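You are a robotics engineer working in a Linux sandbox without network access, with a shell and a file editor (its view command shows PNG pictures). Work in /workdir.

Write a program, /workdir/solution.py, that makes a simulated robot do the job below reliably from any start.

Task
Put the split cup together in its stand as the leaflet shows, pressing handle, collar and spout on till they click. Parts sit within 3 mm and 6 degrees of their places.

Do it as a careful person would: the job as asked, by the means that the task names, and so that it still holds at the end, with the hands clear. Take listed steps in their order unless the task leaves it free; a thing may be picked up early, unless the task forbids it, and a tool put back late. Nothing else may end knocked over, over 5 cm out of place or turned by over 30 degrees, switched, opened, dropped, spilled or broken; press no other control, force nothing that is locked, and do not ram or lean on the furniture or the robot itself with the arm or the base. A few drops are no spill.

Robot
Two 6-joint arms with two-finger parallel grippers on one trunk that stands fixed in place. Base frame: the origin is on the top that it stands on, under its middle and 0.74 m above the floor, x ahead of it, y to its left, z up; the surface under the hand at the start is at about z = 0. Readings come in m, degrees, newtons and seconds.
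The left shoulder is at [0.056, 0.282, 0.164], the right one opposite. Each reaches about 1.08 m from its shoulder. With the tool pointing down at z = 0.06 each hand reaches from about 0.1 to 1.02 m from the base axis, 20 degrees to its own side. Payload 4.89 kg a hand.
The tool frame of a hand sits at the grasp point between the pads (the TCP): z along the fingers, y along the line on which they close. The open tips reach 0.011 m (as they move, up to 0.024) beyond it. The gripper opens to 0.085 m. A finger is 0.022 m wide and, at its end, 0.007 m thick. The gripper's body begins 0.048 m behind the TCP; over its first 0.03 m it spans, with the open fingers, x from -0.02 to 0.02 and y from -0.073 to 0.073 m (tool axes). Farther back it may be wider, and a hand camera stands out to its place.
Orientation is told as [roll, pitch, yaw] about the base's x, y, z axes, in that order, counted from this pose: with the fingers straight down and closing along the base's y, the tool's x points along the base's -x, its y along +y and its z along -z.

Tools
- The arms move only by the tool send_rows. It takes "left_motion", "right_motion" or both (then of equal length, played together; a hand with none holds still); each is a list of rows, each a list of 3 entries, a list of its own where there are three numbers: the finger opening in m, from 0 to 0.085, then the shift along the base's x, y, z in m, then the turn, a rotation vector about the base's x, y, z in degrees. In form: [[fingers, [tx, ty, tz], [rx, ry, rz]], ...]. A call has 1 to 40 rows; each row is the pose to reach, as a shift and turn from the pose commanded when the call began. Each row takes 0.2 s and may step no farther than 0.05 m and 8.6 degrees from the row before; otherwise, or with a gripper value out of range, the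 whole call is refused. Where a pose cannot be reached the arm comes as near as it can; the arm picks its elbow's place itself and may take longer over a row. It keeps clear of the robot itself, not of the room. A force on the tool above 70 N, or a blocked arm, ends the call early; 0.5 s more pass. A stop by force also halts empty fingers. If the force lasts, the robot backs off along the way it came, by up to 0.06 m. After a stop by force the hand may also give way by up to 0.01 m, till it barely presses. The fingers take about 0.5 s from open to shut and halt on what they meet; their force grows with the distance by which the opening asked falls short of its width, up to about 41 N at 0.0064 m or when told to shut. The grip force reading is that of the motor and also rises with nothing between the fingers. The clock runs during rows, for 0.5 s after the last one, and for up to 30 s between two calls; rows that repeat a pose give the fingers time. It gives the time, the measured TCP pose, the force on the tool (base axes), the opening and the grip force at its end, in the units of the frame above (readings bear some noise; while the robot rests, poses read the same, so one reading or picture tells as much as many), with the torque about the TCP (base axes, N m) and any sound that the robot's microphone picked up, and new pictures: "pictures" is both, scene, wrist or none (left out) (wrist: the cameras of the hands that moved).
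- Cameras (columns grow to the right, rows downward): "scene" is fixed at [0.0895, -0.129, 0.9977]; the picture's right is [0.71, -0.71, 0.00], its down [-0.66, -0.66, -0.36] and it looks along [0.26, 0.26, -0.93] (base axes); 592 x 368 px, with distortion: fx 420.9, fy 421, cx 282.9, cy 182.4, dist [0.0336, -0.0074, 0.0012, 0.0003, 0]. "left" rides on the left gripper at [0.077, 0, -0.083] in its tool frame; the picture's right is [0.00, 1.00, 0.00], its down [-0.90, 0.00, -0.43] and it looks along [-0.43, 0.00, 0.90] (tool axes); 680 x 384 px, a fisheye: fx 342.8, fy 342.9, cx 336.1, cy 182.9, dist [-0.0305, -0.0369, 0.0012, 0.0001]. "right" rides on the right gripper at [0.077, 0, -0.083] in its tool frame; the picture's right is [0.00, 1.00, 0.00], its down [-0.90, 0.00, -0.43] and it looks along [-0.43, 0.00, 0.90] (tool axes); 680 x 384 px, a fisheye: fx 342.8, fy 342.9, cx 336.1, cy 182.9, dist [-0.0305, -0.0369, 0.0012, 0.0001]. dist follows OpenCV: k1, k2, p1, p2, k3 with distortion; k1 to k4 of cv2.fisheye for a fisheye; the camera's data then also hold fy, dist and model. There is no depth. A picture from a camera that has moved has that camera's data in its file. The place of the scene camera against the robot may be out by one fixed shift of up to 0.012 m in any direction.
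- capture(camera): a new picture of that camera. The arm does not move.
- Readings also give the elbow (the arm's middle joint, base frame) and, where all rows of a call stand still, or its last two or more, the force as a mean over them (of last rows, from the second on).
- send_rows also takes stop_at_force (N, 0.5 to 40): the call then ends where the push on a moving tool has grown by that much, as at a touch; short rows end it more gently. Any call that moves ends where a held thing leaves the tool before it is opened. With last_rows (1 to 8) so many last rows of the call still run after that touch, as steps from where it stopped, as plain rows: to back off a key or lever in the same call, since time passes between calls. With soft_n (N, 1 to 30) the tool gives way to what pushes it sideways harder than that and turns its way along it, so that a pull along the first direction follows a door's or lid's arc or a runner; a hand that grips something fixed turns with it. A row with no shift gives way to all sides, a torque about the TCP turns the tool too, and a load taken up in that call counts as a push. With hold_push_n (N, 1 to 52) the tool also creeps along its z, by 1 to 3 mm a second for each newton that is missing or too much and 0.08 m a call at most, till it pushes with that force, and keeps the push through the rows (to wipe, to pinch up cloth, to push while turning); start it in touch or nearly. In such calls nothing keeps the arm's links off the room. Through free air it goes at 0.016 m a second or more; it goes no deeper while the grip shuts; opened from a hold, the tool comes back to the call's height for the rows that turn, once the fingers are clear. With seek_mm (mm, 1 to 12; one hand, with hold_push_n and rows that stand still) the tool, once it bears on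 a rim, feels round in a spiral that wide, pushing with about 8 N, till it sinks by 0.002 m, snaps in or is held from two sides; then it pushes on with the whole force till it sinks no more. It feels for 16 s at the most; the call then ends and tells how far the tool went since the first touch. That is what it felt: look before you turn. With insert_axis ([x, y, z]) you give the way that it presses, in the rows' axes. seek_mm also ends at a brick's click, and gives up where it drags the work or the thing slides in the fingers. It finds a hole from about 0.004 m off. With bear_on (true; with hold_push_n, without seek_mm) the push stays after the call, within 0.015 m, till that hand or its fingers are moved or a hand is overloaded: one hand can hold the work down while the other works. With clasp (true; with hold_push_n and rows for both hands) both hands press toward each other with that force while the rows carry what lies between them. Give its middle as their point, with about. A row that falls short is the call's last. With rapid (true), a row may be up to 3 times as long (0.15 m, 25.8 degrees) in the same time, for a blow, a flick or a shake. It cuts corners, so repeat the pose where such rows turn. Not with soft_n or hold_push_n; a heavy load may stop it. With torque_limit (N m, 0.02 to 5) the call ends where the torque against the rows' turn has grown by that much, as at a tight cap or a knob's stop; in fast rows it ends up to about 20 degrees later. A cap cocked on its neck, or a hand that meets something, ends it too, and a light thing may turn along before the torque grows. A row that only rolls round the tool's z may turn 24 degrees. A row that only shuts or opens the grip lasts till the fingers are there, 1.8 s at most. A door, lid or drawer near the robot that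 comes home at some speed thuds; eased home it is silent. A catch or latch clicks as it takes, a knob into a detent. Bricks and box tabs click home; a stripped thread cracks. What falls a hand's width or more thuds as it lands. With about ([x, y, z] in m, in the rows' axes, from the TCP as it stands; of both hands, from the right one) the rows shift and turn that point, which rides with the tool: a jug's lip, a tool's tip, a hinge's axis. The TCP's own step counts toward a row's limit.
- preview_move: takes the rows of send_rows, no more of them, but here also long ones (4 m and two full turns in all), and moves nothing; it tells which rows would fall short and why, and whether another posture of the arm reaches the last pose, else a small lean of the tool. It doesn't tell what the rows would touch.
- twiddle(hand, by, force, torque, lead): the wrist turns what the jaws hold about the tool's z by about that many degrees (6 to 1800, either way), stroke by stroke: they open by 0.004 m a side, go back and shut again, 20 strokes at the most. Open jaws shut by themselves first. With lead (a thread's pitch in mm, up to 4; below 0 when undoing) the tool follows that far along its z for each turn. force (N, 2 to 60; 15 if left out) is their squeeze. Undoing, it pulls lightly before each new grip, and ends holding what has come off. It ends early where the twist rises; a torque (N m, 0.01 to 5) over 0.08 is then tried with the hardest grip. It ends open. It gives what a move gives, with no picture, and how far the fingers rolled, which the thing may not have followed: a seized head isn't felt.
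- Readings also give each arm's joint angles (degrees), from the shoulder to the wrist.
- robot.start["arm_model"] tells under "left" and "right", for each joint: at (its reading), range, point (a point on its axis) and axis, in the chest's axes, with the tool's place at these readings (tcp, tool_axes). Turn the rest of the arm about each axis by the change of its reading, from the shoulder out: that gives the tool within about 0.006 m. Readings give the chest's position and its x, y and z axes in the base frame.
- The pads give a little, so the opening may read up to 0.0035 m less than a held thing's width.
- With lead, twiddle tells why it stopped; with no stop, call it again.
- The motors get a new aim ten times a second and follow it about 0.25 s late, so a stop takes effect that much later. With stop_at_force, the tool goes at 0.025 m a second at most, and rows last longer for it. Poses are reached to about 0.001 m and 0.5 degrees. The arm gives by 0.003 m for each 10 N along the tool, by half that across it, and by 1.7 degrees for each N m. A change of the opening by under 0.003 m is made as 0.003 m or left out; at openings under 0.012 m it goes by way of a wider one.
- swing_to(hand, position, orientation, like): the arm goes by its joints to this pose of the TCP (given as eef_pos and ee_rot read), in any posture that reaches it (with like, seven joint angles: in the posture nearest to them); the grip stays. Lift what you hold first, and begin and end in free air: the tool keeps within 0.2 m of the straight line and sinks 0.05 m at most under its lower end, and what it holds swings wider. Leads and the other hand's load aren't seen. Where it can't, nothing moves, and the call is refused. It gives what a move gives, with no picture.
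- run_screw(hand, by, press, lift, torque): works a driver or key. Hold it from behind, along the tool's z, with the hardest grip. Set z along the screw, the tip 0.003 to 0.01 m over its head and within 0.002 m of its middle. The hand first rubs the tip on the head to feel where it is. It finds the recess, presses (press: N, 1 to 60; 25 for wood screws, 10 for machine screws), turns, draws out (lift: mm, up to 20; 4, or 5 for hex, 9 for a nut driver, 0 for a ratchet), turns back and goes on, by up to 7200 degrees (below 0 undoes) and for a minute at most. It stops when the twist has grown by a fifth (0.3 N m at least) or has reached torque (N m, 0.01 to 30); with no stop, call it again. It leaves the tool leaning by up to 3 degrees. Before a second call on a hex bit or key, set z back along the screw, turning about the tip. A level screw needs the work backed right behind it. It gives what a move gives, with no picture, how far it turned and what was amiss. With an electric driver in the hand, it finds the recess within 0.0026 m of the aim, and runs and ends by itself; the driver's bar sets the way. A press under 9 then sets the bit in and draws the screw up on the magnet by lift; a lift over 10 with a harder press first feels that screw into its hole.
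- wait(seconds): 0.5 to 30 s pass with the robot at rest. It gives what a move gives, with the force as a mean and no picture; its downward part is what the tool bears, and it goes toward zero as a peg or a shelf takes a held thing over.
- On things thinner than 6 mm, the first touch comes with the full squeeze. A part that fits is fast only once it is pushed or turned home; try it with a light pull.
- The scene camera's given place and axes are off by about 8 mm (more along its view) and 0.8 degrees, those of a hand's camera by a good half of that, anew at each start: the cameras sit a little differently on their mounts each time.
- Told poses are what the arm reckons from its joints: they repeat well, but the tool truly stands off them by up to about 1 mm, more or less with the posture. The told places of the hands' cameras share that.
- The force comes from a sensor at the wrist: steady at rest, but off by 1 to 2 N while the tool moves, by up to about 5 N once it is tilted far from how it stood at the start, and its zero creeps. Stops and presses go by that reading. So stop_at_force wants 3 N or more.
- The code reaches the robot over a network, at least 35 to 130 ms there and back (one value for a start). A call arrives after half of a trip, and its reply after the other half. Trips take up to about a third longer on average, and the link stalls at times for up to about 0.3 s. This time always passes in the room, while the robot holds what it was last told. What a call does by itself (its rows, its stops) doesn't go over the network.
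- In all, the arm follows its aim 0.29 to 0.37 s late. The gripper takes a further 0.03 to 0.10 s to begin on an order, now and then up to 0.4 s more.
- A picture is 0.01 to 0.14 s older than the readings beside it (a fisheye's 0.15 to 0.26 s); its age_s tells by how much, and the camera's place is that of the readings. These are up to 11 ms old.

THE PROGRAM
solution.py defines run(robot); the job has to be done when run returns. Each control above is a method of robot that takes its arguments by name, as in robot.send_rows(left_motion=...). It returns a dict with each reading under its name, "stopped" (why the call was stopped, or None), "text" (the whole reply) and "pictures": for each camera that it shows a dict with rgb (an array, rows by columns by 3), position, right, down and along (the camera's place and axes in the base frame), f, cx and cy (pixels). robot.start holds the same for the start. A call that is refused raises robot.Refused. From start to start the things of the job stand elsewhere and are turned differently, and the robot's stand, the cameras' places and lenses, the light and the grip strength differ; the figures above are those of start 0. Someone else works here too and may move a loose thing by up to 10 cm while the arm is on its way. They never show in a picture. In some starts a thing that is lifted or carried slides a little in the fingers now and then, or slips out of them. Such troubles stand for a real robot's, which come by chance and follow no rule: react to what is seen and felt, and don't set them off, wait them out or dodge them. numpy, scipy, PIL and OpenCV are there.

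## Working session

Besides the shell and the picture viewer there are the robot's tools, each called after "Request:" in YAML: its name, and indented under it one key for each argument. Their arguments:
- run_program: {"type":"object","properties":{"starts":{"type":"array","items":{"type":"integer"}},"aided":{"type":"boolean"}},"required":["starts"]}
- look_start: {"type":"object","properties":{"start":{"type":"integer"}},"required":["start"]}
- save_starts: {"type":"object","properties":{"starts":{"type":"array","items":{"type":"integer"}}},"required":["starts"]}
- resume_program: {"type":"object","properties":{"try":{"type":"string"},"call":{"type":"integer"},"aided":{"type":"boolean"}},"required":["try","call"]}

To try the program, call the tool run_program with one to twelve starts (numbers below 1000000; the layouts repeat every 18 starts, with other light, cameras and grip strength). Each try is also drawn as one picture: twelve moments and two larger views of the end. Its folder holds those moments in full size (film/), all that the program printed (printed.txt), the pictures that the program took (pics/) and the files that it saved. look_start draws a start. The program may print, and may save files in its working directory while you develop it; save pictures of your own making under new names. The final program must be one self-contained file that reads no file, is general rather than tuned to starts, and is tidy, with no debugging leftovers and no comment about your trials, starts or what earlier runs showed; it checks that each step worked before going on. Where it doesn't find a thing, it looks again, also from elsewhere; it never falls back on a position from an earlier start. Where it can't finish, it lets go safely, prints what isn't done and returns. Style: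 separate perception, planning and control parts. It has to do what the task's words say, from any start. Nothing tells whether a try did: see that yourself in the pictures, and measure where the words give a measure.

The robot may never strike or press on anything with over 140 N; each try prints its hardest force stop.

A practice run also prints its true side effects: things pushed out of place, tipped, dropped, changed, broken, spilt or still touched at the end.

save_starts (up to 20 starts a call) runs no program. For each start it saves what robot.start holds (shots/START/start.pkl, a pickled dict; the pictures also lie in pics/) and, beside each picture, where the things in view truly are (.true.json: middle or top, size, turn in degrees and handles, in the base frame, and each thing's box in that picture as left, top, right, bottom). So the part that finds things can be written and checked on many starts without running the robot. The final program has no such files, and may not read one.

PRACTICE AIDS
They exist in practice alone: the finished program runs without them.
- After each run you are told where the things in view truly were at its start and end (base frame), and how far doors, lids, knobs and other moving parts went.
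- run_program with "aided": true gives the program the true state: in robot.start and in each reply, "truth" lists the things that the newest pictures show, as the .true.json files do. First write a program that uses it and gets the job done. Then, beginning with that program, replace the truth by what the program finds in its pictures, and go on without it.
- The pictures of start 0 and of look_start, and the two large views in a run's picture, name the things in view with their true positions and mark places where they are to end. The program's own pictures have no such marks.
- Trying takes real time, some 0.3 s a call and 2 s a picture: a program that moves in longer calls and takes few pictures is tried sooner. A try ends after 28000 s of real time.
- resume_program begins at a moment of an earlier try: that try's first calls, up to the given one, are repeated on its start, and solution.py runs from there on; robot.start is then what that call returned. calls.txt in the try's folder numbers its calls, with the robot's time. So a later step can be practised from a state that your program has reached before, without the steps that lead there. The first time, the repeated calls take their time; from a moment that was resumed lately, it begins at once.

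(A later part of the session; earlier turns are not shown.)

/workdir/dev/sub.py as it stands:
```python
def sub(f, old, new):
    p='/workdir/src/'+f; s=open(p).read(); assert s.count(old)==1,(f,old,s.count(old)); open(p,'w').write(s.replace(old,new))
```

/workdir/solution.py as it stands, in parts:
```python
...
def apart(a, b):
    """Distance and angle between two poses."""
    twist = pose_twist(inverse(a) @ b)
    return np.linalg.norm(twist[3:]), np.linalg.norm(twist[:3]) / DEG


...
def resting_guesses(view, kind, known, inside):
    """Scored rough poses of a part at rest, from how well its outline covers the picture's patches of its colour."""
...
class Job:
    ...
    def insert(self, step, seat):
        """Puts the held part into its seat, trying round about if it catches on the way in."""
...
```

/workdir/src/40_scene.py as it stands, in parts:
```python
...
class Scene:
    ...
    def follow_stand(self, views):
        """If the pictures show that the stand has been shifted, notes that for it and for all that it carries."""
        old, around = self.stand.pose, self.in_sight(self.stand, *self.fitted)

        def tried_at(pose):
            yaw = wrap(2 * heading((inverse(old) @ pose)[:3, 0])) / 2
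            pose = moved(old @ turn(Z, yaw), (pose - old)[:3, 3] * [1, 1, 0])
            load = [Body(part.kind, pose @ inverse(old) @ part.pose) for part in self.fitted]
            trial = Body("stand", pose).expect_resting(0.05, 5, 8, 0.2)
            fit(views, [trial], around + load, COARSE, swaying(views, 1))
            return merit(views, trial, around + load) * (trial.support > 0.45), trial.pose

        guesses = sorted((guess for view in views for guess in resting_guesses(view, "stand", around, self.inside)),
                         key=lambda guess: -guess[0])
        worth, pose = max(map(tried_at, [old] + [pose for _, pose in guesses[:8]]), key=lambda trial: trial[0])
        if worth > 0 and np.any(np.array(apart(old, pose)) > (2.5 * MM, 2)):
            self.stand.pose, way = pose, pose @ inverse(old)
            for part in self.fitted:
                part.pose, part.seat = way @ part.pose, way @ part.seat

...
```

```bash
cd /workdir; cat src/00_head.py src/30_search.py; cat dev/m.py; cat dev/emu2.sh
```

```text
"""Puts the split cup together in its stand, in the order of the leaflet.

Perception fits models of the parts to the pictures of the two hand cameras. Planning picks grasps, viewpoints and
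routes that keep clear of what was seen. Control turns them into rows and reads forces and sounds. The job ties
them together: each part is found, picked, measured in the hand, felt into its seat, pressed home and checked.
"""
import contextlib
import functools
import itertools
from collections import Counter, defaultdict
from dataclasses import dataclass, replace

import cv2
import numpy as np
from scipy.linalg import block_diag
from scipy.spatial import ConvexHull
from scipy.spatial.distance import cdist
from scipy.spatial.transform import Rotation

MM = 1e-3
DEG = np.pi / 180
X, Y, Z = np.eye(3)


# ======================================================================================
# Geometry: poses are 4 x 4 matrices, lengths are in m and angles in degrees
# ======================================================================================

def unit(v):
    v = np.asarray(v, float)
    return v / np.maximum(np.linalg.norm(v, axis=-1, keepdims=True), 1e-12)


def pose_of(position=(0, 0, 0), axes=None):
    pose = np.eye(4)
    pose[:3, 3] = position
    if axes is not None:
        pose[:3, :3] = axes
    return pose


def shift(x=0.0, y=0.0, z=0.0):
    return pose_of((x, y, z))


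def turn(axis, angle):
    return pose_of(axes=Rotation.from_rotvec(unit(axis) * angle * DEG).as_matrix())


def inverse(pose):
    return pose_of(-pose[:3, :3].T @ pose[:3, 3], pose[:3, :3].T)


def carry(pose, points):
    return np.asarray(points, float) @ pose[:3, :3].T + pose[:3, 3]


def moved(pose, by):
    """The pose shifted in base axes."""
    return pose_of(by) @ pose


def twist_pose(twist):
    return pose_of(twist[3:], Rotation.from_rotvec(twist[:3]).as_matrix())


def pose_twist(pose):
    return np.r_[Rotation.from_matrix(pose[:3, :3]).as_rotvec(), pose[:3, 3]]


def apart(a, b):
    """Distance and angle between two poses."""
    twist = pose_twist(inverse(a) @ b)
    return np.linalg.norm(twist[3:]), np.linalg.norm(twist[:3]) / DEG


def angle_between(a, b):
    return np.arccos(np.clip(unit(a) @ unit(b), -1, 1)) / DEG


def heading(v):
    return np.arctan2(v[1], v[0]) / DEG


def wrap(angle):
    return (angle + 180) % 360 - 180


def between(a, b, part):
    """The pose that lies this part of the way from a to b."""
    spin = Rotation.from_matrix(b[:3, :3] @ a[:3, :3].T).as_rotvec()
    return pose_of(a[:3, 3] + part * (b[:3, 3] - a[:3, 3]),
                   Rotation.from_rotvec(spin * part).as_matrix() @ a[:3, :3])


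def box(x0, x1, y0, y1, z0, z1):
    """Corners of a box given in mm."""
    return np.array(list(itertools.product((x0, x1), (y0, y1), (z0, z1)))) * MM


def rounded_box(x0, x1, y0, y1, z0, z1, radius):
    core = box(x0 + radius, x1 - radius, y0 + radius, y1 - radius, z0 + radius, z1 - radius)
    sides = np.sign(core - core.mean(0))
    arc = [np.roll([np.cos(a), np.sin(a), 0], k) for k in range(3) for a in np.arange(3) * np.pi / 6]
    return (core[:, None] + sides[:, None] * np.array(arc) * radius * MM).reshape(-1, 3)


def drum(radius, z0, z1, sides=48):
    """Corners of an upright cylinder given in mm."""
    a = np.arange(sides) * 2 * np.pi / sides
    radius = radius * 2 / (1 + np.cos(np.pi / sides))
    return np.array([[radius * np.cos(t), radius * np.sin(t), z] for z in (z0, z1) for t in a]) * MM


class Hull:
    """A convex solid, with points sampled along its edges."""

    def __init__(self, corners, spacing=2.5 * MM):
        self.corners = corners
        planes = ConvexHull(corners).equations
        on = np.abs(corners @ planes[:, :3].T + planes[:, 3]) < 1e-7
        on, first = np.unique(on, axis=1, return_index=True)
        self.normals, self.offsets = planes[first, :3], planes[first, 3]
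        i, j = np.nonzero(np.triu(on.astype(int) @ on.T >= 2, 1))
        spans = corners[j] - corners[i]
        counts = (np.linalg.norm(spans, axis=1) / spacing + 0.27).astype(int)
        edge = np.repeat(np.arange(len(i)), counts)
        rank = np.arange(len(edge)) - (np.cumsum(counts) - counts)[edge]
        self.points = corners[i][edge] + spans[edge] * ((rank + 1) / (counts[edge] + 1))[:, None]
        self.tangents = unit(spans)[edge]
        self.faces = self.normals[np.argsort(~(on[i] & on[j]), axis=1)[:, :2]][edge]
        self.sharp = np.sum(self.faces[:, 0] * self.faces[:, 1], 1) < 0.8

    def span(self, eye, rays):
        """Where rays enter and leave the solid, and through which faces."""
        slope = rays @ self.normals.T
        slope[np.abs(slope) < 1e-9] = 1e-9
        t = -(self.normals @ eye + self.offsets) / slope
        enter, leave = np.where(slope < 0, t, -np.inf), np.where(slope > 0, t, np.inf)
        return enter.max(1), leave.min(1), self.normals[enter.argmax(1)], self.normals[leave.argmin(1)]

    def distance(self, points):
        """About how far points lie outside; below zero inside."""
        nearest, first = points, None
        for _ in range(3):
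            beyond = nearest @ self.normals.T + self.offsets
            face, most = beyond.argmax(1), beyond.max(1)
            nearest = nearest - np.maximum(most, 0)[:, None] * self.normals[face]
            first = most if first is None else first
        return np.where(first > 0, np.linalg.norm(points - nearest, axis=1), first)


class Solid:
    """A convex solid of one colour, less a convex hollow. Only traced solids are fitted to pictures."""

    def __init__(self, corners, colour, hollow=None, traced=True):
        self.hull, self.colour, self.traced = Hull(corners), colour, traced
        self.hollow = None if hollow is None else Hull(hollow)
        self.middle = corners.mean(0)
        self.reach = np.linalg.norm(corners - self.middle, axis=1).max()
        self.low, self.high = corners.min(0), corners.max(0)
        if hollow is not None:
            outer, inner = (np.column_stack([h.normals, h.offsets]) for h in (self.hull, self.hollow))
            self.walls = inner[np.abs(inner[:, None] - outer).max(2).min(1) > 1e-6]

    def distance(self, points):
        distance = self.hull.distance(points)
        if self.hollow is None:
            return distance
        return np.maximum(distance, -(points @ self.walls[:, :3].T + self.walls[:, 3]).max(1))

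    def cast(self, eye, rays):
        """Depth and surface normal where rays first meet the solid."""
        enter, leave, face, _ = self.hull.span(eye, rays)
        if self.hollow is not None:
            opens, closes, _, wall = self.hollow.span(eye, rays)
            inside = (opens < enter + 1e-6) & (closes > enter)
            enter = np.where(inside, closes, enter)
            face[inside] = -wall[inside]
        return np.where((enter < leave - 1e-6) & (enter > 0), enter, np.inf), face


class Shape:
    """A rigid part made of solids; the first gives it its colour."""

    def __init__(self, *solids):
        self.solids = solids
        self.corners = np.vstack([s.hull.corners for s in solids])
        self.low, self.high = self.corners.min(0), self.corners.max(0)
        self.middle, self.colour = (self.low + self.high) / 2, solids[0].colour
        self.radius = np.linalg.norm(self.corners - self.middle, axis=1).max()
        self.balls = np.array([s.middle for s in solids]), np.array([s.reach for s in solids])
        hulls = [h for s in solids if s.traced for h in (s.hull, s.hollow) if h is not None]
        self.points, self.tangents, self.faces, self.sharp = (
            np.concatenate([getattr(h, key) for h in hulls]) if hulls else None
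            for key in ("points", "tangents", "faces", "sharp"))

    def skin(self):
        """Points spread over the edges, at most one in each 3 mm cell."""
        hulls = [h for s in self.solids for h in (s.hull, s.hollow) if h is not None]
        points = np.vstack([self.corners, *[h.points for h in hulls]])
        return points[np.unique(np.round(points / (3 * MM)), axis=0, return_index=True)[1]]

    def flesh(self):
        """Points spread through the traced solids, more of them in the larger ones."""
        random, points = np.random.default_rng(0), []
        for solid in (s for s in self.solids if s.traced):
            inner = random.uniform(solid.low, solid.high, (2000, 3))
            points.append(inner[solid.distance(inner) < -0.9 * MM][:int(solid.reach / (0.5 * MM))])
        return random.permutation(np.vstack(points))

    def edges_from(self, eye):
        """Indices of the edge points that can show as a crease or an outline from there."""
        facing = np.einsum("nfk,nk->nf", self.faces, self.points - eye) < 0
        return np.flatnonzero(self.sharp | (facing[:, 0] != facing[:, 1]))

    def solids_along(self, eye, rays):
        """The solids that some rays may meet, each with the indices of those rays."""
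        offsets = self.balls[0] - eye
        near = (np.sum(offsets ** 2, 1) - self.balls[1] ** 2)[:, None] < (offsets @ rays.T) ** 2
        return [(self.solids[k], np.flatnonzero(near[k])) for k in np.flatnonzero(near.any(1))]

    def clearance(self, points, radii, horizon):
        """The least distance from balls at these points, if it is under the horizon."""
        near = np.maximum(self.low - points, points - self.high).max(1) < radii + horizon
        points, radii, least = points[near], radii[near], horizon
        for solid in self.solids if len(points) else ():
            near = np.maximum(solid.low - points, points - solid.high).max(1) < radii + least
            if near.any():
                least = min(least, (solid.distance(points[near]) - radii[near]).min())
        return least


# ======================================================================================
# Perception, part 2: finding a part anywhere in the pictures
# ======================================================================================

def unexplained(view, colour, known, inside):
    """Where the picture has this colour within the working area, less the grippers and the known things."""
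    height, width = view.lit.shape
    rays = view.rays(np.stack(np.meshgrid(np.arange(1, width, 3), np.arange(1, height, 3)), -1))
    expected = view.cast(rays.reshape(-1, 3), [*known, *view.grippers])[2].reshape(rays.shape[:2])

    def mask(cells):
        cells = cv2.dilate(cells.astype(np.uint8), np.ones((3, 3), np.uint8))
        return np.kron(cells, np.ones((3, 3), np.uint8))[:height, :width] > 0

    area = mask(inside(view.on_level(rays, 0.01)) | inside(view.on_level(rays, 0.1)))
    explained = mask(np.isin(expected, (colour, "black")))
    if colour == "white":
        brightness = view.rgb[..., 1]
        explained |= mask(expected == "grey") & (brightness < 0.8 * np.median(brightness[view.lit > 0]))
    match = likeness(cv2.GaussianBlur(view.rgb, (0, 0), 0.8), colour)
    return (match * area * view.lit * ~explained).astype(np.float32)


def seeds(view, match, shape, most=5):
    """Rays to the densest patches of a colour map, at the size that the shape would have."""
    size = view.camera.focal[0] * shape.radius / view.eye[2]
    dense = cv2.GaussianBlur(cv2.medianBlur(match, 3), (0, 0), 0.5 * size)
    rays = []
    while len(rays) < most and dense.max() > 0.04:
        spot = cv2.minMaxLoc(dense)[3]
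        rays.append(view.rays(spot))
        cv2.circle(dense, spot, int(1.5 * size), 0, -1)
    return rays


class Window:
    """A small pinhole picture of a colour map round a spot, in which a shape's outline is slid about."""
    CELLS = 22

    def __init__(self, view, match, spot, shape, known):
        self.view, self.shape, self.spot = view, shape, spot
        ray, cell = unit(spot - view.eye), 1.2 * shape.radius / np.linalg.norm(spot - view.eye) / self.CELLS
        right = unit(np.cross(ray, view.pose[:3, 1]))
        u, v = np.meshgrid(*2 * [np.arange(-2 * self.CELLS, 2 * self.CELLS + 1) * cell])
        rays = unit(ray + u[..., None] * right + v[..., None] * np.cross(ray, right))
        self.match = sample(match, view.pixels(view.eye + rays))
        self.rays = rays[self.CELLS:-self.CELLS, self.CELLS:-self.CELLS]
        self.open_to = view.cast(self.rays.reshape(-1, 3), known)[0] + 15 * MM

    def slide(self, attitude):
        """The best score of the outline in this attitude, and the ray on which it is reached."""
        placed = [(self.shape, centred(self.shape, attitude, self.spot))]
        depth, _, colour, _ = cast(self.view.eye, self.rays.reshape(-1, 3), placed)
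        covered = colour == self.shape.colour
        whole, inner = (mask.reshape(self.rays.shape[:2]).astype(np.float32)
                        for mask in (covered, covered & (depth < self.open_to)))
        rim = cv2.dilate(whole, np.ones((7, 7), np.uint8)) - whole
        scores = cv2.matchTemplate(self.match, (inner - rim) / max(inner.sum(), 1), cv2.TM_CCORR)
        _, score, _, (column, row) = cv2.minMaxLoc(scores)
        return score * inner.sum() ** 0.15 / self.CELLS ** 0.3, self.rays[row, column]


def centred(shape, attitude, spot):
    """The shape's pose in this attitude with its middle on the spot."""
    return moved(attitude, spot - carry(attitude, shape.middle))


def resting_guesses(view, kind, known, inside):
    """Scored rough poses of a part at rest, from how well its outline covers the picture's patches of its colour."""
    shape = SHAPES[kind]
    match = unexplained(view, shape.colour, known, inside)
    for ray, (rest, period) in itertools.product(seeds(view, match, shape), RESTS[kind]):
        attitudes, height = [turn(Z, yaw) @ rest for yaw in range(0, period, 15)], carry(rest, shape.middle)[2]
        window = Window(view, match, view.on_level(ray, height), shape, [])
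        score, nearer = max(map(window.slide, attitudes[::2]), key=lambda slid: slid[0])
        if score > 0.2:
            slid = list(map(Window(view, match, view.on_level(nearer, height), shape, []).slide, attitudes))
            for k, (score, best) in enumerate(slid):
                if score >= max(0.3, slid[k - 1][0], slid[(k + 1) % len(slid)][0]):
                    yield score, centred(shape, attitudes[k], view.on_level(best, height))


def crossing(views, rays):
    """Where two rays come nearest to each other, and by how much they miss."""
    lengths = np.linalg.lstsq(np.column_stack([rays[0], -rays[1]]), views[1].eye - views[0].eye, rcond=None)[0]
    ends = [view.eye + length * ray for view, length, ray in zip(views, lengths, rays)]
    return np.mean(ends, 0), np.linalg.norm(ends[0] - ends[1])


def tumbled_guesses(views, kind, known, inside):
    """Scored rough poses of a part that may lie anyhow, from two pictures."""
    shape, count = SHAPES[kind], 110
    attitudes = [turn(Z, 137.5 * k) @ turn(Y, np.arccos(1 - (2 * k + 1) / count) / DEG) @ turn(Z, spin)
                 for k in range(count) for spin in range(0, RESTS[kind][0][1], 20)]
    matches = [unexplained(view, shape.colour, known, inside) for view in views]
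    for rays in itertools.product(*[seeds(view, match, shape, 3) for view, match in zip(views, matches)]):
        spot, miss = crossing(views, rays)
        if miss < 0.6 * shape.radius and -0.02 < spot[2] < 0.18:
            for some in (attitudes[::7], attitudes):
                windows, found = [Window(view, match, spot, shape, known) for view, match in zip(views, matches)], []
                for attitude in some:
                    scores, best = zip(*[window.slide(attitude) for window in windows])
                    middle, miss = crossing(views, best)
                    found.append((np.mean(scores) - miss / shape.radius, middle, attitude))
                score, spot, _ = max(found, key=lambda guess: guess[0])
                if score < 0.15:
                    break
            else:
                yield from ((score, centred(shape, attitude, middle))
                            for score, middle, attitude in found if score > 0.15)


def sight_lines(view, body, others):
    """Rays on which the body should show, with the colour that it has there and the picture's pixel."""
    points = carry(body.seen_in(view), body.shape.flesh)
    rays, pixels = unit(points - view.eye), view.pixels(points)[None]
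    _, _, colours, owner = view.cast(rays, [body, *others, *view.grippers])
    seen = (owner == 0) & (sample(view.lit, pixels, cv2.INTER_NEAREST)[0] > 0)
    return rays[seen], colours[seen], sample(view.rgb, pixels)[0, seen]


def agreement(views, body, others):
    """For each colour of the body that is in sight, how well the pictures have it there."""
    matches = defaultdict(list)
    for view in views:
        _, colours, rgb = sight_lines(view, body, others)
        for name in set(colours):
            matches[name].extend(likeness(rgb[colours == name], name))
    return {name: np.mean(values) for name, values in matches.items() if len(values) >= 8}


def key_votes(views, cup, others):
    """How much the pictures speak for the cup's teal key being where this pose puts it; below zero, against."""
    votes = 0.0
    for view in views:
        rays, colours, rgb = sight_lines(view, cup, others)
        telling = (colours == "teal") & (view.cast(rays, others)[2] != "teal")
        votes += np.sum(likeness(rgb[telling], "teal") - 0.08)
    return votes


def shows(view, body, others):
    return agreement([view], body, others).get(body.shape.colour, 0) > 0.3


def hidden(view, body, others):
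    """Whether other things would hide nearly all of the body."""
    points = carry(body.seen_in(view), body.shape.flesh)
    return np.mean(view.cast(unit(points - view.eye), [body, *others, *view.grippers])[3] == 0) < 0.15


def merit(views, body, others):
    """How well a fitted body's edges and colours agree with the pictures."""
    return body.fidelity * body.evidence ** 0.25 * (1 + min(agreement(views, body, others).values(), default=0))


def same_place(a, b, shape):
    return np.linalg.norm(carry(a, shape.corners) - carry(b, shape.corners), axis=1).max() < 0.3 * shape.radius


def borne_out(kind, guesses, first, views, known, spread, tries):
    """Fits the best guesses to the pictures that gave them and then to all. Yields the parts that stand up to it."""
    tried = []
    for _, pose in sorted(guesses, key=lambda guess: -guess[0]):
        if len(tried) < tries and not any(same_place(pose, other, SHAPES[kind]) for other in tried):
            tried.append(pose)
            body = Body(kind, pose).expect_resting(*spread)
            fit(first, [body], known, COARSE)
            if body.support > 0.35 and len(views) > len(first):
                fit(views, [body], known, FINE)
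            if body.support > 0.45 and body.evidence > 30 and any(shows(view, body, known) for view in first):
                yield body


def look_alike(kind):
    """A turn of the part that leaves it looking much the same though it would no longer fit, or None."""
    spins = {"cup": turn(Z, 180), "collar": turn(X, 180), "long divider": turn(Y, 90), "medium divider": turn(Y, 90)}
    middle = pose_of(SHAPES[kind].middle)
    return middle @ spins[kind] @ inverse(middle) if kind in spins else None


def likelier_pose(body, views, others):
    """The body's pose or, if the pictures fit that clearly better, its look-alike. The cup is told by its key."""
    spin = look_alike(body.kind)
    if spin is None:
        return body.pose
    same, turned = (Body(body.kind, pose, body.hand) for pose in (body.pose, body.pose @ spin))
    if body.kind == "cup":
        return turned.pose if key_votes(views, turned, others) > key_votes(views, same, others) + 0.7 else body.pose
    for trial in (same, turned):
        fit(views, [trial.expect_resting(2, 2, 2, 2)], others, FINE)
    return turned.pose if turned.fidelity > same.fidelity + 0.025 else body.pose


def search(kind, views, known, inside, mislaid=False, hints=()):
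    """The part of this kind that the pictures bear out best, or None.

    A part is taken to be at rest, unless it is mislaid: then it may lie anyhow, or at one of the hinted poses.
    """
    found, sightings = [], 0
    for view in views:
        if sightings < 2 or mislaid:
            guesses = resting_guesses(view, kind, known, inside)
            bodies = list(borne_out(kind, guesses, [view], views, known, (6, 10, 10, 4), 6))
            found, sightings = found + bodies, sightings + bool(bodies)
    if mislaid:
        found += borne_out(kind, [(1, pose) for pose in hints], views, views, known, (3, 3, 2, 4), len(hints))
        plainest = sorted(views, key=lambda view: -unexplained(view, SHAPES[kind].colour, known, inside).sum())
        for pair in itertools.combinations(plainest, 2):
            found += borne_out(kind, tumbled_guesses(pair, kind, known, inside), pair, views, known, (12, 12, 8, 8), 30)
            if any(body.support > 0.6 for body in found):
                break
    found = [body for body in found if inside(body.middle)]
    best = max(found, key=lambda body: merit(views, body, known), default=None)
    if best is not None and (mislaid or kind == "cup"):
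        best.pose = likelier_pose(best, views, known)
    return best


def calibrate(views, stand, inside):
    """Fits the stand and the cameras' mounts to pictures from several sides."""
    cameras = list({id(view.camera): view.camera for view in views}.values())
    traces = []
    for view in views:
        alone = search("stand", [view], [], inside)
        if alone is not None and np.all(np.array(apart(alone.pose, stand.pose)) < (0.04, 10)):
            traces += [replace(edges, body=stand) for edges in fit([view], [alone], reaches=(2,))]
    stand.pose = pose_of([*stand.pose[:2, 3], BOARD_THICKNESS + STAND_HEIGHT]) @ turn(Z, heading(stand.pose[:3, 0]))
    stand.expect_resting(0.1, 5, 20, 0.5)
    for camera in cameras:
        camera.expect((0.4, 0.4, 0.4, 3, 3, 3))
    for tolerance in (40, 20, 10, 5, 3):
        adjust(traces, [stand, *cameras], tolerance)
    used = [edges.view for edges in traces]
    fit(used, [stand], reaches=SETTLED, loose=cameras + [view.sway.expect(SWAY) for view in used])
exec(open('/workdir/dev/lib.py').read())
import time
rng=np.random.default_rng(0)
rec,cams,V=load('runs/040_start147')
for k,r in rec:
    if k=='find' and len(r['args'][1])==3:
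        sc=scene_at(r)
        for b in sc.fitted: b.seat=b.pose
        t=time.time(); sc.follow_stand([V[x[1]] for x in r['args'][1]]); print([x[1] for x in r['args'][1]],fmt(sc.stand.pose),fmt(sc.fitted[0].pose),'%.1fs'%(time.time()-t))
for d in ('runs/035_start141','runs/035_start139'):
  rec,cams,V=load(d)
  for k,r in rec:
    if k=='gauge_placed':
        sc=scene_at(r); true=sc.stand.pose.copy(); m=sc.stand.middle
        way=pose_of(m+rng.choice([0,.006,.03,.07])*radial(rng.uniform(0,360)))@turn(Z,rng.choice([0,0,8,-25]))@pose_of(-m)
        sc.stand.pose=way@true
        for b in sc.fitted: b.pose=b.seat=way@b.pose
        t=time.time(); sc.follow_stand([V[x[1]] for x in r['args'][1]]); a=apart(sc.stand.pose,true); b=apart(way@true,true)
        print(r['args'][0][1][0],'off %.0f mm %.0f deg ->  %.1f mm %.1f deg'%(b[0]/MM,b[1],a[0]/MM,a[1]),'%.1fs'%(time.time()-t))
#!/bin/bash
# dev/emu2.sh MODE first last
m=$(( ($2+$3)/2 )); cd /workdir
OMP_NUM_THREADS=1 python3 dev/emu.py $1 $2 $m > /tmp/a.txt 2>&1 & OMP_NUM_THREADS=1 python3 dev/emu.py $1 $m $3 > /tmp/b.txt 2>&1; wait; cat /tmp/a.txt /tmp/b.txt | cut -c1-${W:-330}
```

```bash
cd /workdir; python3 - <<'E'
import sys; sys.path.insert(0,'dev')
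from sub import sub
sub('src/40_scene.py','''        guesses = sorted((guess for view in views for guess in resting_guesses(view, "stand", around, self.inside)),
                         key=lambda guess: -guess[0])
''','''        guesses = sorted((guess for view in views for guess in resting_guesses(view, "stand", around, self.inside)
                          if apart(old, guess[1])[0] < 0.15), key=lambda guess: -guess[0])
''')
E
awk 'length>120' src/*.py; python3 dev/build.py; OMP_NUM_THREADS=1 python3 dev/m.py; cp dev/solution_036.py solution.py; cat dev/tail.py; cat dev/emu.py
```

```text
2371 lines
[23, 24, 25] [342.97 39.77 23.43] rpy [ -0.04   0.01 -91.31] [343.00 39.85 23.61] rpy [ -0.07   0.   -91.26] 4.3s
[36, 37, 38] [342.66 39.50 23.34] rpy [ -0.05   0.02 -91.3 ] [342.55 39.30 23.35] rpy [ -0.05   0.02 -91.45] 4.0s
[46, 47, 48] [343.01 39.04 23.36] rpy [ -0.04   0.02 -91.3 ] [343.53 39.13 23.35] rpy [ -0.04   0.01 -91.3 ] 4.0s
[56, 57, 58] [342.91 39.08 23.33] rpy [ -0.04   0.02 -91.33] [343.50 39.22 23.33] rpy [ -0.05   0.02 -91.34] 4.1s
[66, 67, 68] [343.03 38.95 23.36] rpy [ -0.04   0.02 -91.32] [343.88 38.83 23.35] rpy [ -0.05   0.01 -91.32] 4.0s
cup off 70 mm 8 deg ->  0.2 mm 0.0 deg 2.7s
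long divider off 6 mm 0 deg ->  0.5 mm 0.1 deg 3.0s
medium divider off 0 mm 25 deg ->  0.4 mm 0.0 deg 3.1s
medium divider off 30 mm 8 deg ->  0.5 mm 0.0 deg 3.0s
short divider off 30 mm 8 deg ->  0.7 mm 0.1 deg 2.8s
short divider off 6 mm 25 deg ->  0.7 mm 0.0 deg 2.8s
handle off 6 mm 25 deg ->  1.2 mm 0.0 deg 2.6s
collar off 70 mm 8 deg ->  0.5 mm 0.0 deg 3.0s
spout off 0 mm 25 deg ->  0.3 mm 0.1 deg 2.9s
lid off 0 mm 0 deg ->  0.0 mm 0.0 deg 2.6s
cup off 6 mm 0 deg ->  1.1 mm 0.0 deg 2.9s
long divider off 0 mm 8 deg ->  0.3 mm 0.0 deg 2.9s
medium divider off 6 mm 8 deg ->  0.4 mm 0.1 deg 2.8s
medium divider off 6 mm 25 deg ->  0.5 mm 0.1 deg 2.9s
short divider off 6 mm 8 deg ->  0.6 mm 0.0 deg 3.0s
short divider off 70 mm 8 deg ->  0.3 mm 0.0 deg 2.9s
handle off 70 mm 0 deg ->  0.6 mm 0.0 deg 3.2s
collar off 70 mm 8 deg ->  679.9 mm 89.5 deg 2.5s
spout off 6 mm 0 deg ->  0.7 mm 0.0 deg 2.9s
lid off 0 mm 25 deg ->  0.5 mm 0.0 deg 3.0s


# ---------------- development logging (not part of the final program) ----------------
import warnings; warnings.simplefilter('ignore', UserWarning)
import pickle as _pk, time as _tm, traceback as _tb
np.set_printoptions(precision=2, suppress=True, linewidth=170)
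_LOG = []
_REC = []
def _say(*a):
    _LOG.append(' '.join(str(x) for x in a))
def _fmt(p):
    return f"[{p[0,3]*1e3:.1f} {p[1,3]*1e3:.1f} {p[2,3]*1e3:.1f}] rpy {np.round(Rotation.from_matrix(p[:3,:3]).as_euler('xyz',degrees=True),1)}"
_TRUE = {'cup': 'split cup', 'handle': 'cup handle', 'collar': 'cup collar', 'spout': 'cup spout', 'lid': 'dust lid', 'stand': 'cup stand'}
class _Spy:
    def __init__(s, r):
        s.r = r; s.n = 0; s.truth = []
    def __getattr__(s, k):
        v = getattr(s.r, k)
        if k in ('start', 'Refused'): return v
        def call(**kw):
            out = v(**kw); s.n += 1
            if out.get('truth'): s.truth = out['truth']
            if k == 'send_rows':
                h = 'left' if 'left_motion' in kw else 'right'; rows = kw[h + '_motion']
                known = ('time_s', 'left', 'right', 'chest', 'stopped')
                extra = [l for l in out['text'].split('\n') if l and not l.startswith(('time_s', 'left_', 'right_', 'chest', 'left joints', 'right joints'))]
                _say(f"  #{s.n} t={out['time_s']} {h[0]} n={len(rows)} g={rows[-1][0]*1e3:.0f} d={np.round(np.array(rows[-1][1])*1e3,1)} r={np.linalg.norm(rows[-1][2]):.0f}",
                     {a: b for a, b in kw.items() if 'motion' not in a} or '', '->', np.round(np.array(out[h + '_eef_pos']) * 1e3, 1), 'F', out[h + '_ft_force'],
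                     f"gap {out[h+'_finger_gap']*1e3:.1f}/{out[h+'_grasp_force']}", ' | '.join(extra).replace('the force on the tool changed by as much as was asked', 'TOUCH').split('; the commanded')[0] + ''.join(' HEARD' + l[5:] for l in extra[1:] if l.startswith('heard')))
            elif k == 'wait':
                extra = [l for l in out['text'].split('\n') if l and not l.startswith(('time_s', 'left_', 'right_', 'chest', 'left joints', 'right joints'))]
                if extra: _say(f'  #{s.n} wait', extra)
            return out
        return call
def _terr(kind, pose):
    c = [t for t in _SPY.truth if t['name'] == _TRUE.get(kind, kind)]
    if not c or kind == 'stand': return ''
    m = carry(pose, SHAPES[kind].middle); t = min(c, key=lambda t: np.linalg.norm(t['centre'] - m))
    return 'vs truth %s tilt %s' % (np.round((m - t['centre']) / MM, 1), t['tilt'])
def _wrap(cls, name, after=None, before=None):
    f = getattr(cls, name)
    def g(self, *a, **k):
        if before: before(self, *a, **k)
        t0 = _tm.process_time(); r = f(self, *a, **k)
        if after: after(self, r, _tm.process_time() - t0, *a, **k)
        return r
    setattr(cls, name, g)
def _state(b): return (b.kind, b.pose.copy(), b.hand)
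_vinit = View.__init__
def _vi(self, camera, rgb, tools, gaps):
    _vinit(self, camera, rgb, tools, gaps); self.n = len([r for r in _REC if r[0] == 'view'])
    _REC.append(('view', dict(n=self.n, call=_SPY.n, hand=camera.hand, jpg=cv2.imencode('.png', np.asarray(rgb, np.uint8))[1], tools=tools, gaps=gaps, truth=_SPY.truth)))
View.__init__ = _vi
def _snap(name):
    def before(sc, *a, **k):
        def enc(x):
            if isinstance(x, View): return ('V', x.n)
            if isinstance(x, Body): return ('B', _state(x), [v.n for v in x.views])
            if isinstance(x, (list, tuple)): return [enc(y) for y in x]
            return x if isinstance(x, (str, float, int, np.ndarray, type(None))) else None
        _REC.append((name, dict(args=enc(a), stand=sc.stand and _state(sc.stand), loose=[_state(b) for b in sc.loose], fitted=[_state(b) for b in sc.fitted],
                                held=sc.held and _state(sc.held), mounts={h: c.pose.copy() for h, c in _JOB.cameras.items()}, gains={h: c.gain for h, c in _JOB.cameras.items()})))
    return before
def _b(b, pose=None): return f"{b.kind} {_fmt(b.pose)} sup {b.support:.2f} ev {b.evidence} {_terr(b.kind, b.pose if pose is None else pose)}"
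_wrap(Scene, 'find', lambda s, r, t, kind, v, **k: _say(f'FIND v{[x.n for x in v]} {t:.1f}s', kind, [_b(b) for b in s.loose if not b.__dict__.get('said') and not b.__dict__.update(said=1)]), _snap('find'))
_wrap(Scene, 'track', lambda s, r, t, p, v: _say(f'TRACK v{v.n}', r, _b(p)), _snap('track'))
_wrap(Scene, 'gauge_held', lambda s, r, t, v, *a: _say(f'HELD v{[x.n for x in v]}', r, _b(s.held, v[0].tools[s.held.hand] @ s.held.pose), 'at', _fmt(v[0].tools[s.held.hand] @ s.held.pose), 'mate', a and a[0] and _fmt(a[0].pose) + ' %.2f' % a[0].support, f'{t:.1f}s'), _snap('gauge_held'))
_wrap(Scene, 'gauge_placed', lambda s, r, t, p, v, *a: _say(f'PLACED v{[x.n for x in v]}', r is not None, r and _b(r)), _snap('gauge_placed'))
_wrap(Scene, 'anchor', lambda s, r, t, st: _say('STAND', _b(st), {h: pose_twist(inverse(c.prior) @ c.pose) / np.repeat([DEG, MM], 3) for h, c in _JOB.cameras.items() if c.prior is not None}))
_wrap(Job, 'reach_for', lambda s, r, t, p, *a: _say(f'PLAN {p.kind} {t:.1f}s', r and (r[0], 'grasp', _fmt(r[1].pose), 'w', round(r[1].width*1e3,1), 'lean %.0f' % lean_of(p.pose @ r[1].pose))), lambda s, p, *a: _snap('plan')(s.scene, p))
_wrap(Job, 'insert', None, lambda s, step, seat: _say('SEAT', _fmt(seat) + ' lean %.0f' % lean_of(seat @ s.grasp.pose)))
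_wrap(Job, 'lower', lambda s, r, t, step, seat: _say('LOWER', step.kind, r, 'height %.1f' % ((s.held_pose() - seat)[2, 3] * 1e3)))
_wrap(Job, 'press', lambda s, r, t, st, p, f: _say('PRESS', p.kind, f, r))
_wrap(Job, 'hand_over', None, lambda s, *a: _say('HANDOVER'))
_wrap(Planner, 'watching', lambda s, r, t, *a: _say(f'WATCH {t:.1f}s', len(r), r[:1]))
_wrap(Planner, 'route', lambda s, r, t, *a: (r is None and t > 0.1 or t > 2.5) and _say(f'ROUTE {t:.1f}s', r is not None, a, 'from', s.driver.joints(a[0])))
_jinit = Job.__init__
def _ji(self, robot):
    global _JOB
    _JOB = self; _jinit(self, robot)
Job.__init__ = _ji
_minit = Mishap.__init__
Mishap.__init__ = lambda self, *a: (_minit(self, *a), _say('MISHAP', *a))[0]
_run = run
def run(robot):
    global _SPY
    _SPY = _Spy(robot)
    _REC.append(('start', {k: v for k, v in robot.start.items()}))
    try:
        _run(_SPY)
    except Exception:
        _say(_tb.format_exc()); print(_tb.format_exc()[-700:])
    finally:
        open('log.txt', 'w').write('\n'.join(_LOG) + '\n'); _pk.dump(_REC, open('rec.pkl', 'wb'))
# kinematic emulator: python3 dev/emu.py MODE first last   (MODE: plain | move | drop[:kind])
exec(open('/workdir/dev/lib.py').read())
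import time,sys,io,traceback
from scipy.spatial import Delaunay
def layout(n):
    st=pickle.load(open(f'shots/{n}/start.pkl','rb')); T={}
    for f in glob.glob(f'shots/{n}/**/*.true.json',recursive=True):
        j=json.load(open(f)); j=j if isinstance(j,list) else j.get('things',j)
        for t in j: T[t['name']+(str(t['centre']) if 'divider' in t['name'] else '')]=t
    for d in (f'runs/014_start{n+36}',f'runs/019_start{n+36}' if n>12 else 'x'):
        if os.path.exists(d):
            T={}; rec=pickle.load(open(d+'/rec.pkl','rb'))
            for k,r in rec[:9]:
                for t in r.get('truth',[]): T[t['name']]=t
    if 'cup stand' not in T and 'split cup board' in T: T['cup stand']={'name':'cup stand','centre':np.array(T['split cup board']['centre'])-[.03,0,0]}
    return st,T
@functools.lru_cache(None)
def stable(kind):
    sh=SHAPES[kind]; com=sh.flesh.mean(0) if kind!='cup' else np.array([2e-3,0,.036]); H=ConvexHull(sh.corners); eq=np.round(H.equations,5); out=[]
    for e in np.unique(eq,axis=0):
        pts=sh.corners[np.abs(sh.corners@e[:3]+e[3])<2e-5]; R=Rotation.align_vectors([-Z],[unit(e[:3])])[0].as_matrix()
        try:
            if Delaunay((pts@R.T)[:,:2]).find_simplex((R@com)[:2])>=0:
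                h=-(com@e[:3]+e[3]); 
                if 'divider' in kind and h>.01: continue
                out.append((pose_of(axes=R),ConvexHull((pts@R.T)[:,:2]).volume**.5/h))
        except Exception: pass
    return out
class Refused(Exception): pass
class Fake:
    Refused=Refused
    def __init__(s,st):
        s.start=st; s.r={k:v for k,v in st.items() if k!='pictures'}; s.r['text']=''; s.r['stopped']=None; s.J=None; s.calls=0; s.notes=[]
    def bind(s,J):
        s.J=J; s.q={h:J.driver.joints(h) for h in HANDS}; s.cmd={h:J.driver.tool(h) for h in HANDS}
    def wait(s,**k): s.r=dict(s.r,text='',stopped=None); return s.r
    def send_rows(s,**k):
        h='left' if 'left_motion' in k else 'right'; rows=k[h+'_motion']; arm=s.J.driver.arms[h]; r=dict(s.r,text='',stopped=None); s.calls+=1
        if not 1<=len(rows)<=40: raise Refused('count')
        base=prev=s.cmd[h]
        for g,t,w in rows:
            p=pose_of(base[:3,3]+t,Rotation.from_rotvec(w,degrees=True).as_matrix()@base[:3,:3]); d,a=apart(prev,p); prev=p
            if d>.05 or a>8.6: s.notes.append('REFUSED'); raise Refused('step')
        for g,t,w in rows:
            p=pose_of(base[:3,3]+t,Rotation.from_rotvec(w,degrees=True).as_matrix()@base[:3,:3]); q=arm.solve(p,s.q[h])
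            if q is None: s.notes.append('short:'+sys._getframe(3).f_code.co_name); break
            if 'stop_at_force' in k and t[2]<-.05 and k['stop_at_force']==4 and carry(p@s.J.scene.held.pose,s.J.scene.held.shape.corners)[:,2].min()<.009: r['stopped']='force'; break
            s.q[h]=q; s.cmd[h]=p; s.check(h,q,p,g)
        if 'hold_push_n' in k and 'insert_axis' not in k: r['text']='heard: snap'
        if k.get('stop_at_force')==5 or sys._getframe(4).f_code.co_name=='drag' and 'stop_at_force' in k: r['stopped']='force'
        g=rows[-1][0]; p=s.cmd[h]
        if g==0:
            f=sys._getframe(3)
            if f.f_code.co_name=='grip': W.width[h]=f.f_back.f_locals['grasp'].width
            g=W.width.get(h,0)
        else: W.width.pop(h,None)
        if W.drop and s.J.scene.held and s.J.scene.held.kind==W.drop and s.J.scene.held.hand==h and W.rng.random()<.6 and len(rows)>3: W.fall(s.J,h,p); g=0; r['stopped']='the held thing left the tool'
        full=list(r[h+'_joint angles'])
        for i,v in zip(arm.real,s.q[h]): full[i]=v
        r.update({h+'_finger_gap':g,h+'_eef_pos':p[:3,3],h+'_ee_rot':Rotation.from_matrix(p[:3,:3]*[-1,1,-1]).as_euler('xyz',degrees=True),h+'_joint angles':full}); s.r=r; return r
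    def check(s,h,q,p,g):
        J=s.J; sc=J.scene; fixed=[b for b in sc.fixtures]; who=[f.name for f in traceback.extract_stack()[-8:-2]]
        if J.planner.link_gaps(h,q,fixed+sc.fitted+W.true).min()<-2*MM: s.notes.append('link:'+'>'.join(w for w in who if w not in('send','follow','move'))[-30:])
        if J.planner.arms_gap(h,q,s.q[OTHER[h]],True)<0:
            a,b=J.driver.arms[h],J.driver.arms[OTHER[h]]; gaps=cdist(a.balls(q),b.balls(s.q[OTHER[h]]))-a.radii[:,None]-b.radii
            if gaps[~((a.link==6)[:,None]&(b.link==6))].min()<0: s.notes.append('arms:'+'>'.join(w for w in who if w not in('send','follow','move'))[-30:])
        if sc.load(h):
            pts=carry(p@sc.held.pose,sc.held.shape.corners); pts=pts[pts[:,2]>.035]
            if len(pts) and min(np.hypot(*(pts[:,:2]-[.06,y]).T).min() for y in(.42,-.42))<.1: s.notes.append('BASE:'+'>'.join(w for w in who if w not in('send','follow','move'))[-30:])
        if 'press' not in who and 'let_go' not in who and 'close_on' not in who and g>0:
            c=clearances(hand_bodies(p,g),fixed+sc.fitted+W.true)
            if c.min()<0: s.notes.append('hand:'+(fixed+sc.fitted+W.true)[c.argmin()].kind+':'+'>'.join(w for w in who if w not in('send','follow','move'))[-30:])
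class World:
    def __init__(s,n,mode,seed):
        s.rng=np.random.default_rng(seed); s.st,T=layout(n); s.width={}; s.what=''
        s.S=pose_of([*T['cup stand']['centre'][:2],0.023])@turn(Z,-90); s.true=[]; s.fix=[Body(k,s.S) for k in('stand','board','room')]+[Body('mast',np.eye(4))]
        def place(kind,t,rest):
            p=turn(Z,t['yaw'])@rest; p=moved(p,t['centre']-carry(p,SHAPES[kind].middle)); return Body(kind,p)
        for t in T.values():
            kind={v:k for k,v in TRUE.items()}.get(t['name'],t['name'])
            if kind in KIT and 'divider' not in kind: s.true.append(place(kind,t,RESTS[kind][seed%2 if kind=='handle' else 0][0]))
        for kind,(x,y) in zip(KIT[5:],RACKS): s.true.append(Body(kind,s.S@shift(x*MM,y*MM,-.014)))
        for kind in KIT[:5]:
            if not any(b.kind==kind for b in s.true):
                b=Body(kind,s.S@shift(-.3,.105,.018) if kind=='spout' else s.S@shift(0,.14,-.014)) if kind in('spout','lid') else Body(kind,moved(RESTS[kind][0][0],[.25,.3,0]))
                if kind not in('spout','lid'): s.scatter(b,b.pose,.08,180)
                s.true.append(b)
        kind=mode.partition(':')[2]; s.move=s.drop=None
        if mode.startswith('base'):
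            b=next(b for b in s.true if b.kind==(kind or 'handle')); side=1 if s.S[1,3]>-.02 else -1
            for k in range(300):
                p=turn(Z,s.rng.uniform(0,360))@RESTS[b.kind][-(seed%2)][0]; s.scatter(b,moved(p,([.19,side*.39,0]-carry(p,b.shape.middle))*[1,1,0]),.05,1)
                if np.abs(carry(b.pose,b.shape.corners)[:,:2]-[.06,side*.42]).max(1).min()<.1: break
            s.what=f'{b.kind} at {b.middle.round(3)}'
        if mode.startswith('move'): s.move=kind or s.rng.choice(['cup','handle','collar','lid'])
        if mode.startswith('drop'): s.drop=kind or s.rng.choice(KIT)
    def scatter(s,b,pose,reach,spin,others=()):
        for k in range(400):
            m=carry(pose,b.shape.middle); r=reach*(1+k/100)*s.rng.random()**.5; p=pose_of(m+r*radial(s.rng.uniform(0,360)))@turn(Z,s.rng.uniform(-spin,spin))@pose_of(-m)@pose
            loc=carry(inverse(s.S),carry(p,b.shape.middle)); level=.009 if abs(loc[0])<.45 and -.15<loc[1]<.21 else 0
            p=raised(p,level-carry(p,b.shape.corners)[:,2].min()); t=Body(b.kind,raised(p,1.2*MM)); O=[o for o in s.fix+s.true+list(others) if o is not b]
            arm=min(np.hypot(*(carry(p,b.shape.corners)[:,:2]-[.06,y]).T).min() for y in(.42,-.42))
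            if clearances([t],O).min()>1*MM and min(clearances([o],[t]).min() for o in O if o.kind not in('room','mast'))>1*MM and arm>.085: b.pose=p; return
        raise RuntimeError('no place')
    def fall(s,J,h,p):
        kind=s.drop; s.drop=None; s.width.pop(h,None); rests=stable(kind); w=np.array([r[1] for r in rests]); att=turn(Z,s.rng.uniform(0,360))@rests[s.rng.choice(len(w),p=w**.5/(w**.5).sum())][0]
        b=Body(kind,np.eye(4)); s.scatter(b,centred(b.shape,att,carry(p@J.scene.held.pose,b.shape.middle)),.06,180,J.scene.fitted); s.true.append(b); s.what=f'{kind} fell at {b.middle.round(3)} up {(b.pose[:3,:3].T@Z).round(2)}'
search=lambda kind,*a,**k: Body('stand',W.S)
calibrate=lambda *a: None
Job.look=lambda s,*h,**k:[None for _ in h]
def _find(s,kind,views,**k):
    if len(views)<3: F.notes.append(f'views{len(views)}')
    b=next((b for b in W.true if b.kind==kind and not any(getattr(l,'real',None) is b for l in s.loose)),None)
    if b: n=Body(kind,b.pose); n.real=b; s.loose.append(n)
Scene.find=_find
def _track(s,part,view):
    if part.kind==W.move and hasattr(part,'real'):
        W.move=None; W.scatter(part.real,part.real.pose,.1,45,s.fitted); W.what=f'{part.kind} moved to {part.real.middle.round(3)}'; return False
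    return True
Scene.track=_track
Scene.gauge_held=lambda s,v,mate=None,*a:(mate and setattr(mate,"support",1),True)[1]
def _gp(s,part,*a): return Body(part.kind,part.seat)
Scene.gauge_placed=_gp
_co=Job.close_on
def close_on(s,part,hand,grasp):
    _co(s,part,hand,grasp)
    if hasattr(part,'real'): W.true.remove(part.real)
Job.close_on=close_on
_pb=Job.set_down
def pb(s,**kw):
    k=s.scene.held.kind; F.notes.append('PUTBACK'); lg=s.let_go
    s.let_go=lambda:(W.true.append(Body(k,s.held_pose())),lg()); _pb(s,**kw); del s.let_go
Job.set_down=pb
_dr=Job.drag
def dr(s,part):
    _dr(s,part); F.notes.append('DRAG')
    if hasattr(part,'real'): part.real.pose=part.pose
Job.drag=dr
if hasattr(Planner,'way_out'):
    _wo=Planner.way_out
    def wo(s,h,g,part):
        r=_wo(s,h,g,part)
        if r or s.base_gap(carry(part.pose,part.shape.corners))<0: F.notes.append('OUT %s %s %s'%(part.kind,part.middle.round(3),r and (r[1][:2]*1e3).round()))
        return r
    Planner.way_out=wo
_ho=Job.hand_over
Job.hand_over=lambda s,st:(F.notes.append('HO-'+st.kind[:3]),_ho(s,st))
def trial(n,mode,seed):
    global W,F,J
    W=World(n,mode,seed); F=Fake(W.st); J=Job(F); F.bind(J); t0=time.time(); buf=io.StringIO(); end='ok'
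    with contextlib.redirect_stdout(buf):
        try: J.work()
        except (Mishap,Stuck) as e: end='FAILED '+str(e)
        J.finish()
    tr=Counter(l[17:70] for l in buf.getvalue().splitlines() if 'not seen where' not in l and 'slipped' not in l)
    print(seed,'L%d'%n,end,'%.0fs'%(time.time()-t0),W.what,dict(tr) or '',dict(Counter(F.notes)) or '',flush=True)
if len(sys.argv)>3:
    for seed in range(int(sys.argv[2]),int(sys.argv[3])):
        try: trial(seed%18,sys.argv[1],seed)
        except KeyError as e: print(seed,'skip',e)Traceback (most recent call last):
  File "<stdin>", line 3, in <module>
  File "/workdir/dev/sub.py", line 2, in sub
    p='/workdir/src/'+f; s=open(p).read(); assert s.count(old)==1,(f,old,s.count(old)); open(p,'w').write(s.replace(old,new))
                           ~~~~^^^
FileNotFoundError: [Errno 2] No such file or directory: '/workdir/src/src/40_scene.py'
```

```bash
cd /workdir; python3 - <<'E'
import sys; sys.path.insert(0,'dev')
from sub import sub
sub('40_scene.py','''        guesses = sorted((guess for view in views for guess in resting_guesses(view, "stand", around, self.inside)),
                         key=lambda guess: -guess[0])
''','''        guesses = sorted((guess for view in views for guess in resting_guesses(view, "stand", around, self.inside)
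                          if apart(old, guess[1])[0] < 0.15), key=lambda guess: -guess[0])
''')
E
sed -i 's/^Scene.gauge_placed=_gp$/Scene.gauge_placed=_gp\nScene.follow_stand=lambda *a:None/' dev/emu.py
awk 'length>120' src/*.py; head -20 dev/lib.py; OMP_NUM_THREADS=1 python3 dev/m.py | tail -21
```

```text
import glob, json, os, pickle, re
_src=''.join(open(f).read() for f in sorted(glob.glob(os.environ.get('SRC','/workdir/src')+'/[0-8]*.py')))
exec(compile(_src,'sol','exec'))
np.set_printoptions(precision=4,suppress=True,linewidth=170)
def pic(path):
    c=json.load(open(path.replace('.png','.json'))); c['rgb']=cv2.imread(path)[:,:,::-1].copy(); return c
_a=np.radians(25.5)
CAM=pose_of([0.077,0,-0.083],np.column_stack([[0,1,0],[-np.cos(_a),0,-np.sin(_a)],[-np.sin(_a),0,np.cos(_a)]]))
def rawview(run,n,mount,side='left',gap=0.085):
    p=pic(glob.glob(f'/workdir/runs/{run:03d}_*/pics/{n:03d}_{side}.png')[0])
    told=pose_of(p['position'],np.column_stack([p[k] for k in('right','down','along')]))
    v=View(p,side,mount,{side:told@inverse(CAM)},{side:gap}); v.name=f'{run}/{n}'; return v
def overlay(view,traces,scale=3,pad=25,crop=True,gain=1.0,extra=()):
    im=np.clip(view.rgb[:,:,::-1]*gain,0,255).astype(np.uint8); im=cv2.resize(im,None,fx=scale,fy=scale,interpolation=cv2.INTER_CUBIC); P=[]
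    def dot(p,c): cv2.circle(im,tuple(np.round((p+0.5)*scale-0.5).astype(int).tolist()),1,c,-1)
    for e in traces:
        if e.view is not view: continue
        px=view.camera.pixels(e.local()); m=e.misfit(); P.append(px)
        for p,mm,w in zip(px,m,e.weight): dot(p,(0,255,0) if abs(mm)<0.6 and w>0.12 else (0,220,255) if abs(mm)<1.1 and w>0.12 else (0,0,255))
    for pts in extra:
[66, 67, 68] [343.03 38.95 23.36] rpy [ -0.04   0.02 -91.32] [343.88 38.83 23.35] rpy [ -0.05   0.01 -91.32] 4.3s
cup off 70 mm 8 deg ->  0.2 mm 0.0 deg 3.0s
long divider off 6 mm 0 deg ->  0.5 mm 0.1 deg 2.9s
medium divider off 0 mm 25 deg ->  0.4 mm 0.0 deg 2.9s
medium divider off 30 mm 8 deg ->  0.5 mm 0.0 deg 2.9s
short divider off 30 mm 8 deg ->  0.7 mm 0.1 deg 2.9s
short divider off 6 mm 25 deg ->  0.7 mm 0.0 deg 2.9s
handle off 6 mm 25 deg ->  1.3 mm 0.0 deg 3.0s
collar off 70 mm 8 deg ->  0.5 mm 0.0 deg 3.3s
spout off 0 mm 25 deg ->  0.3 mm 0.1 deg 3.0s
lid off 0 mm 0 deg ->  0.0 mm 0.0 deg 3.1s
cup off 6 mm 0 deg ->  1.1 mm 0.0 deg 2.9s
long divider off 0 mm 8 deg ->  0.3 mm 0.0 deg 2.6s
medium divider off 6 mm 8 deg ->  0.4 mm 0.1 deg 2.6s
medium divider off 6 mm 25 deg ->  0.5 mm 0.1 deg 2.6s
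short divider off 6 mm 8 deg ->  0.6 mm 0.0 deg 2.6s
short divider off 70 mm 8 deg ->  0.3 mm 0.0 deg 2.6s
handle off 70 mm 0 deg ->  0.6 mm 0.0 deg 2.6s
collar off 70 mm 8 deg ->  0.4 mm 0.0 deg 2.5s
spout off 6 mm 0 deg ->  0.7 mm 0.0 deg 2.6s
lid off 0 mm 25 deg ->  0.5 mm 0.0 deg 2.9s
```

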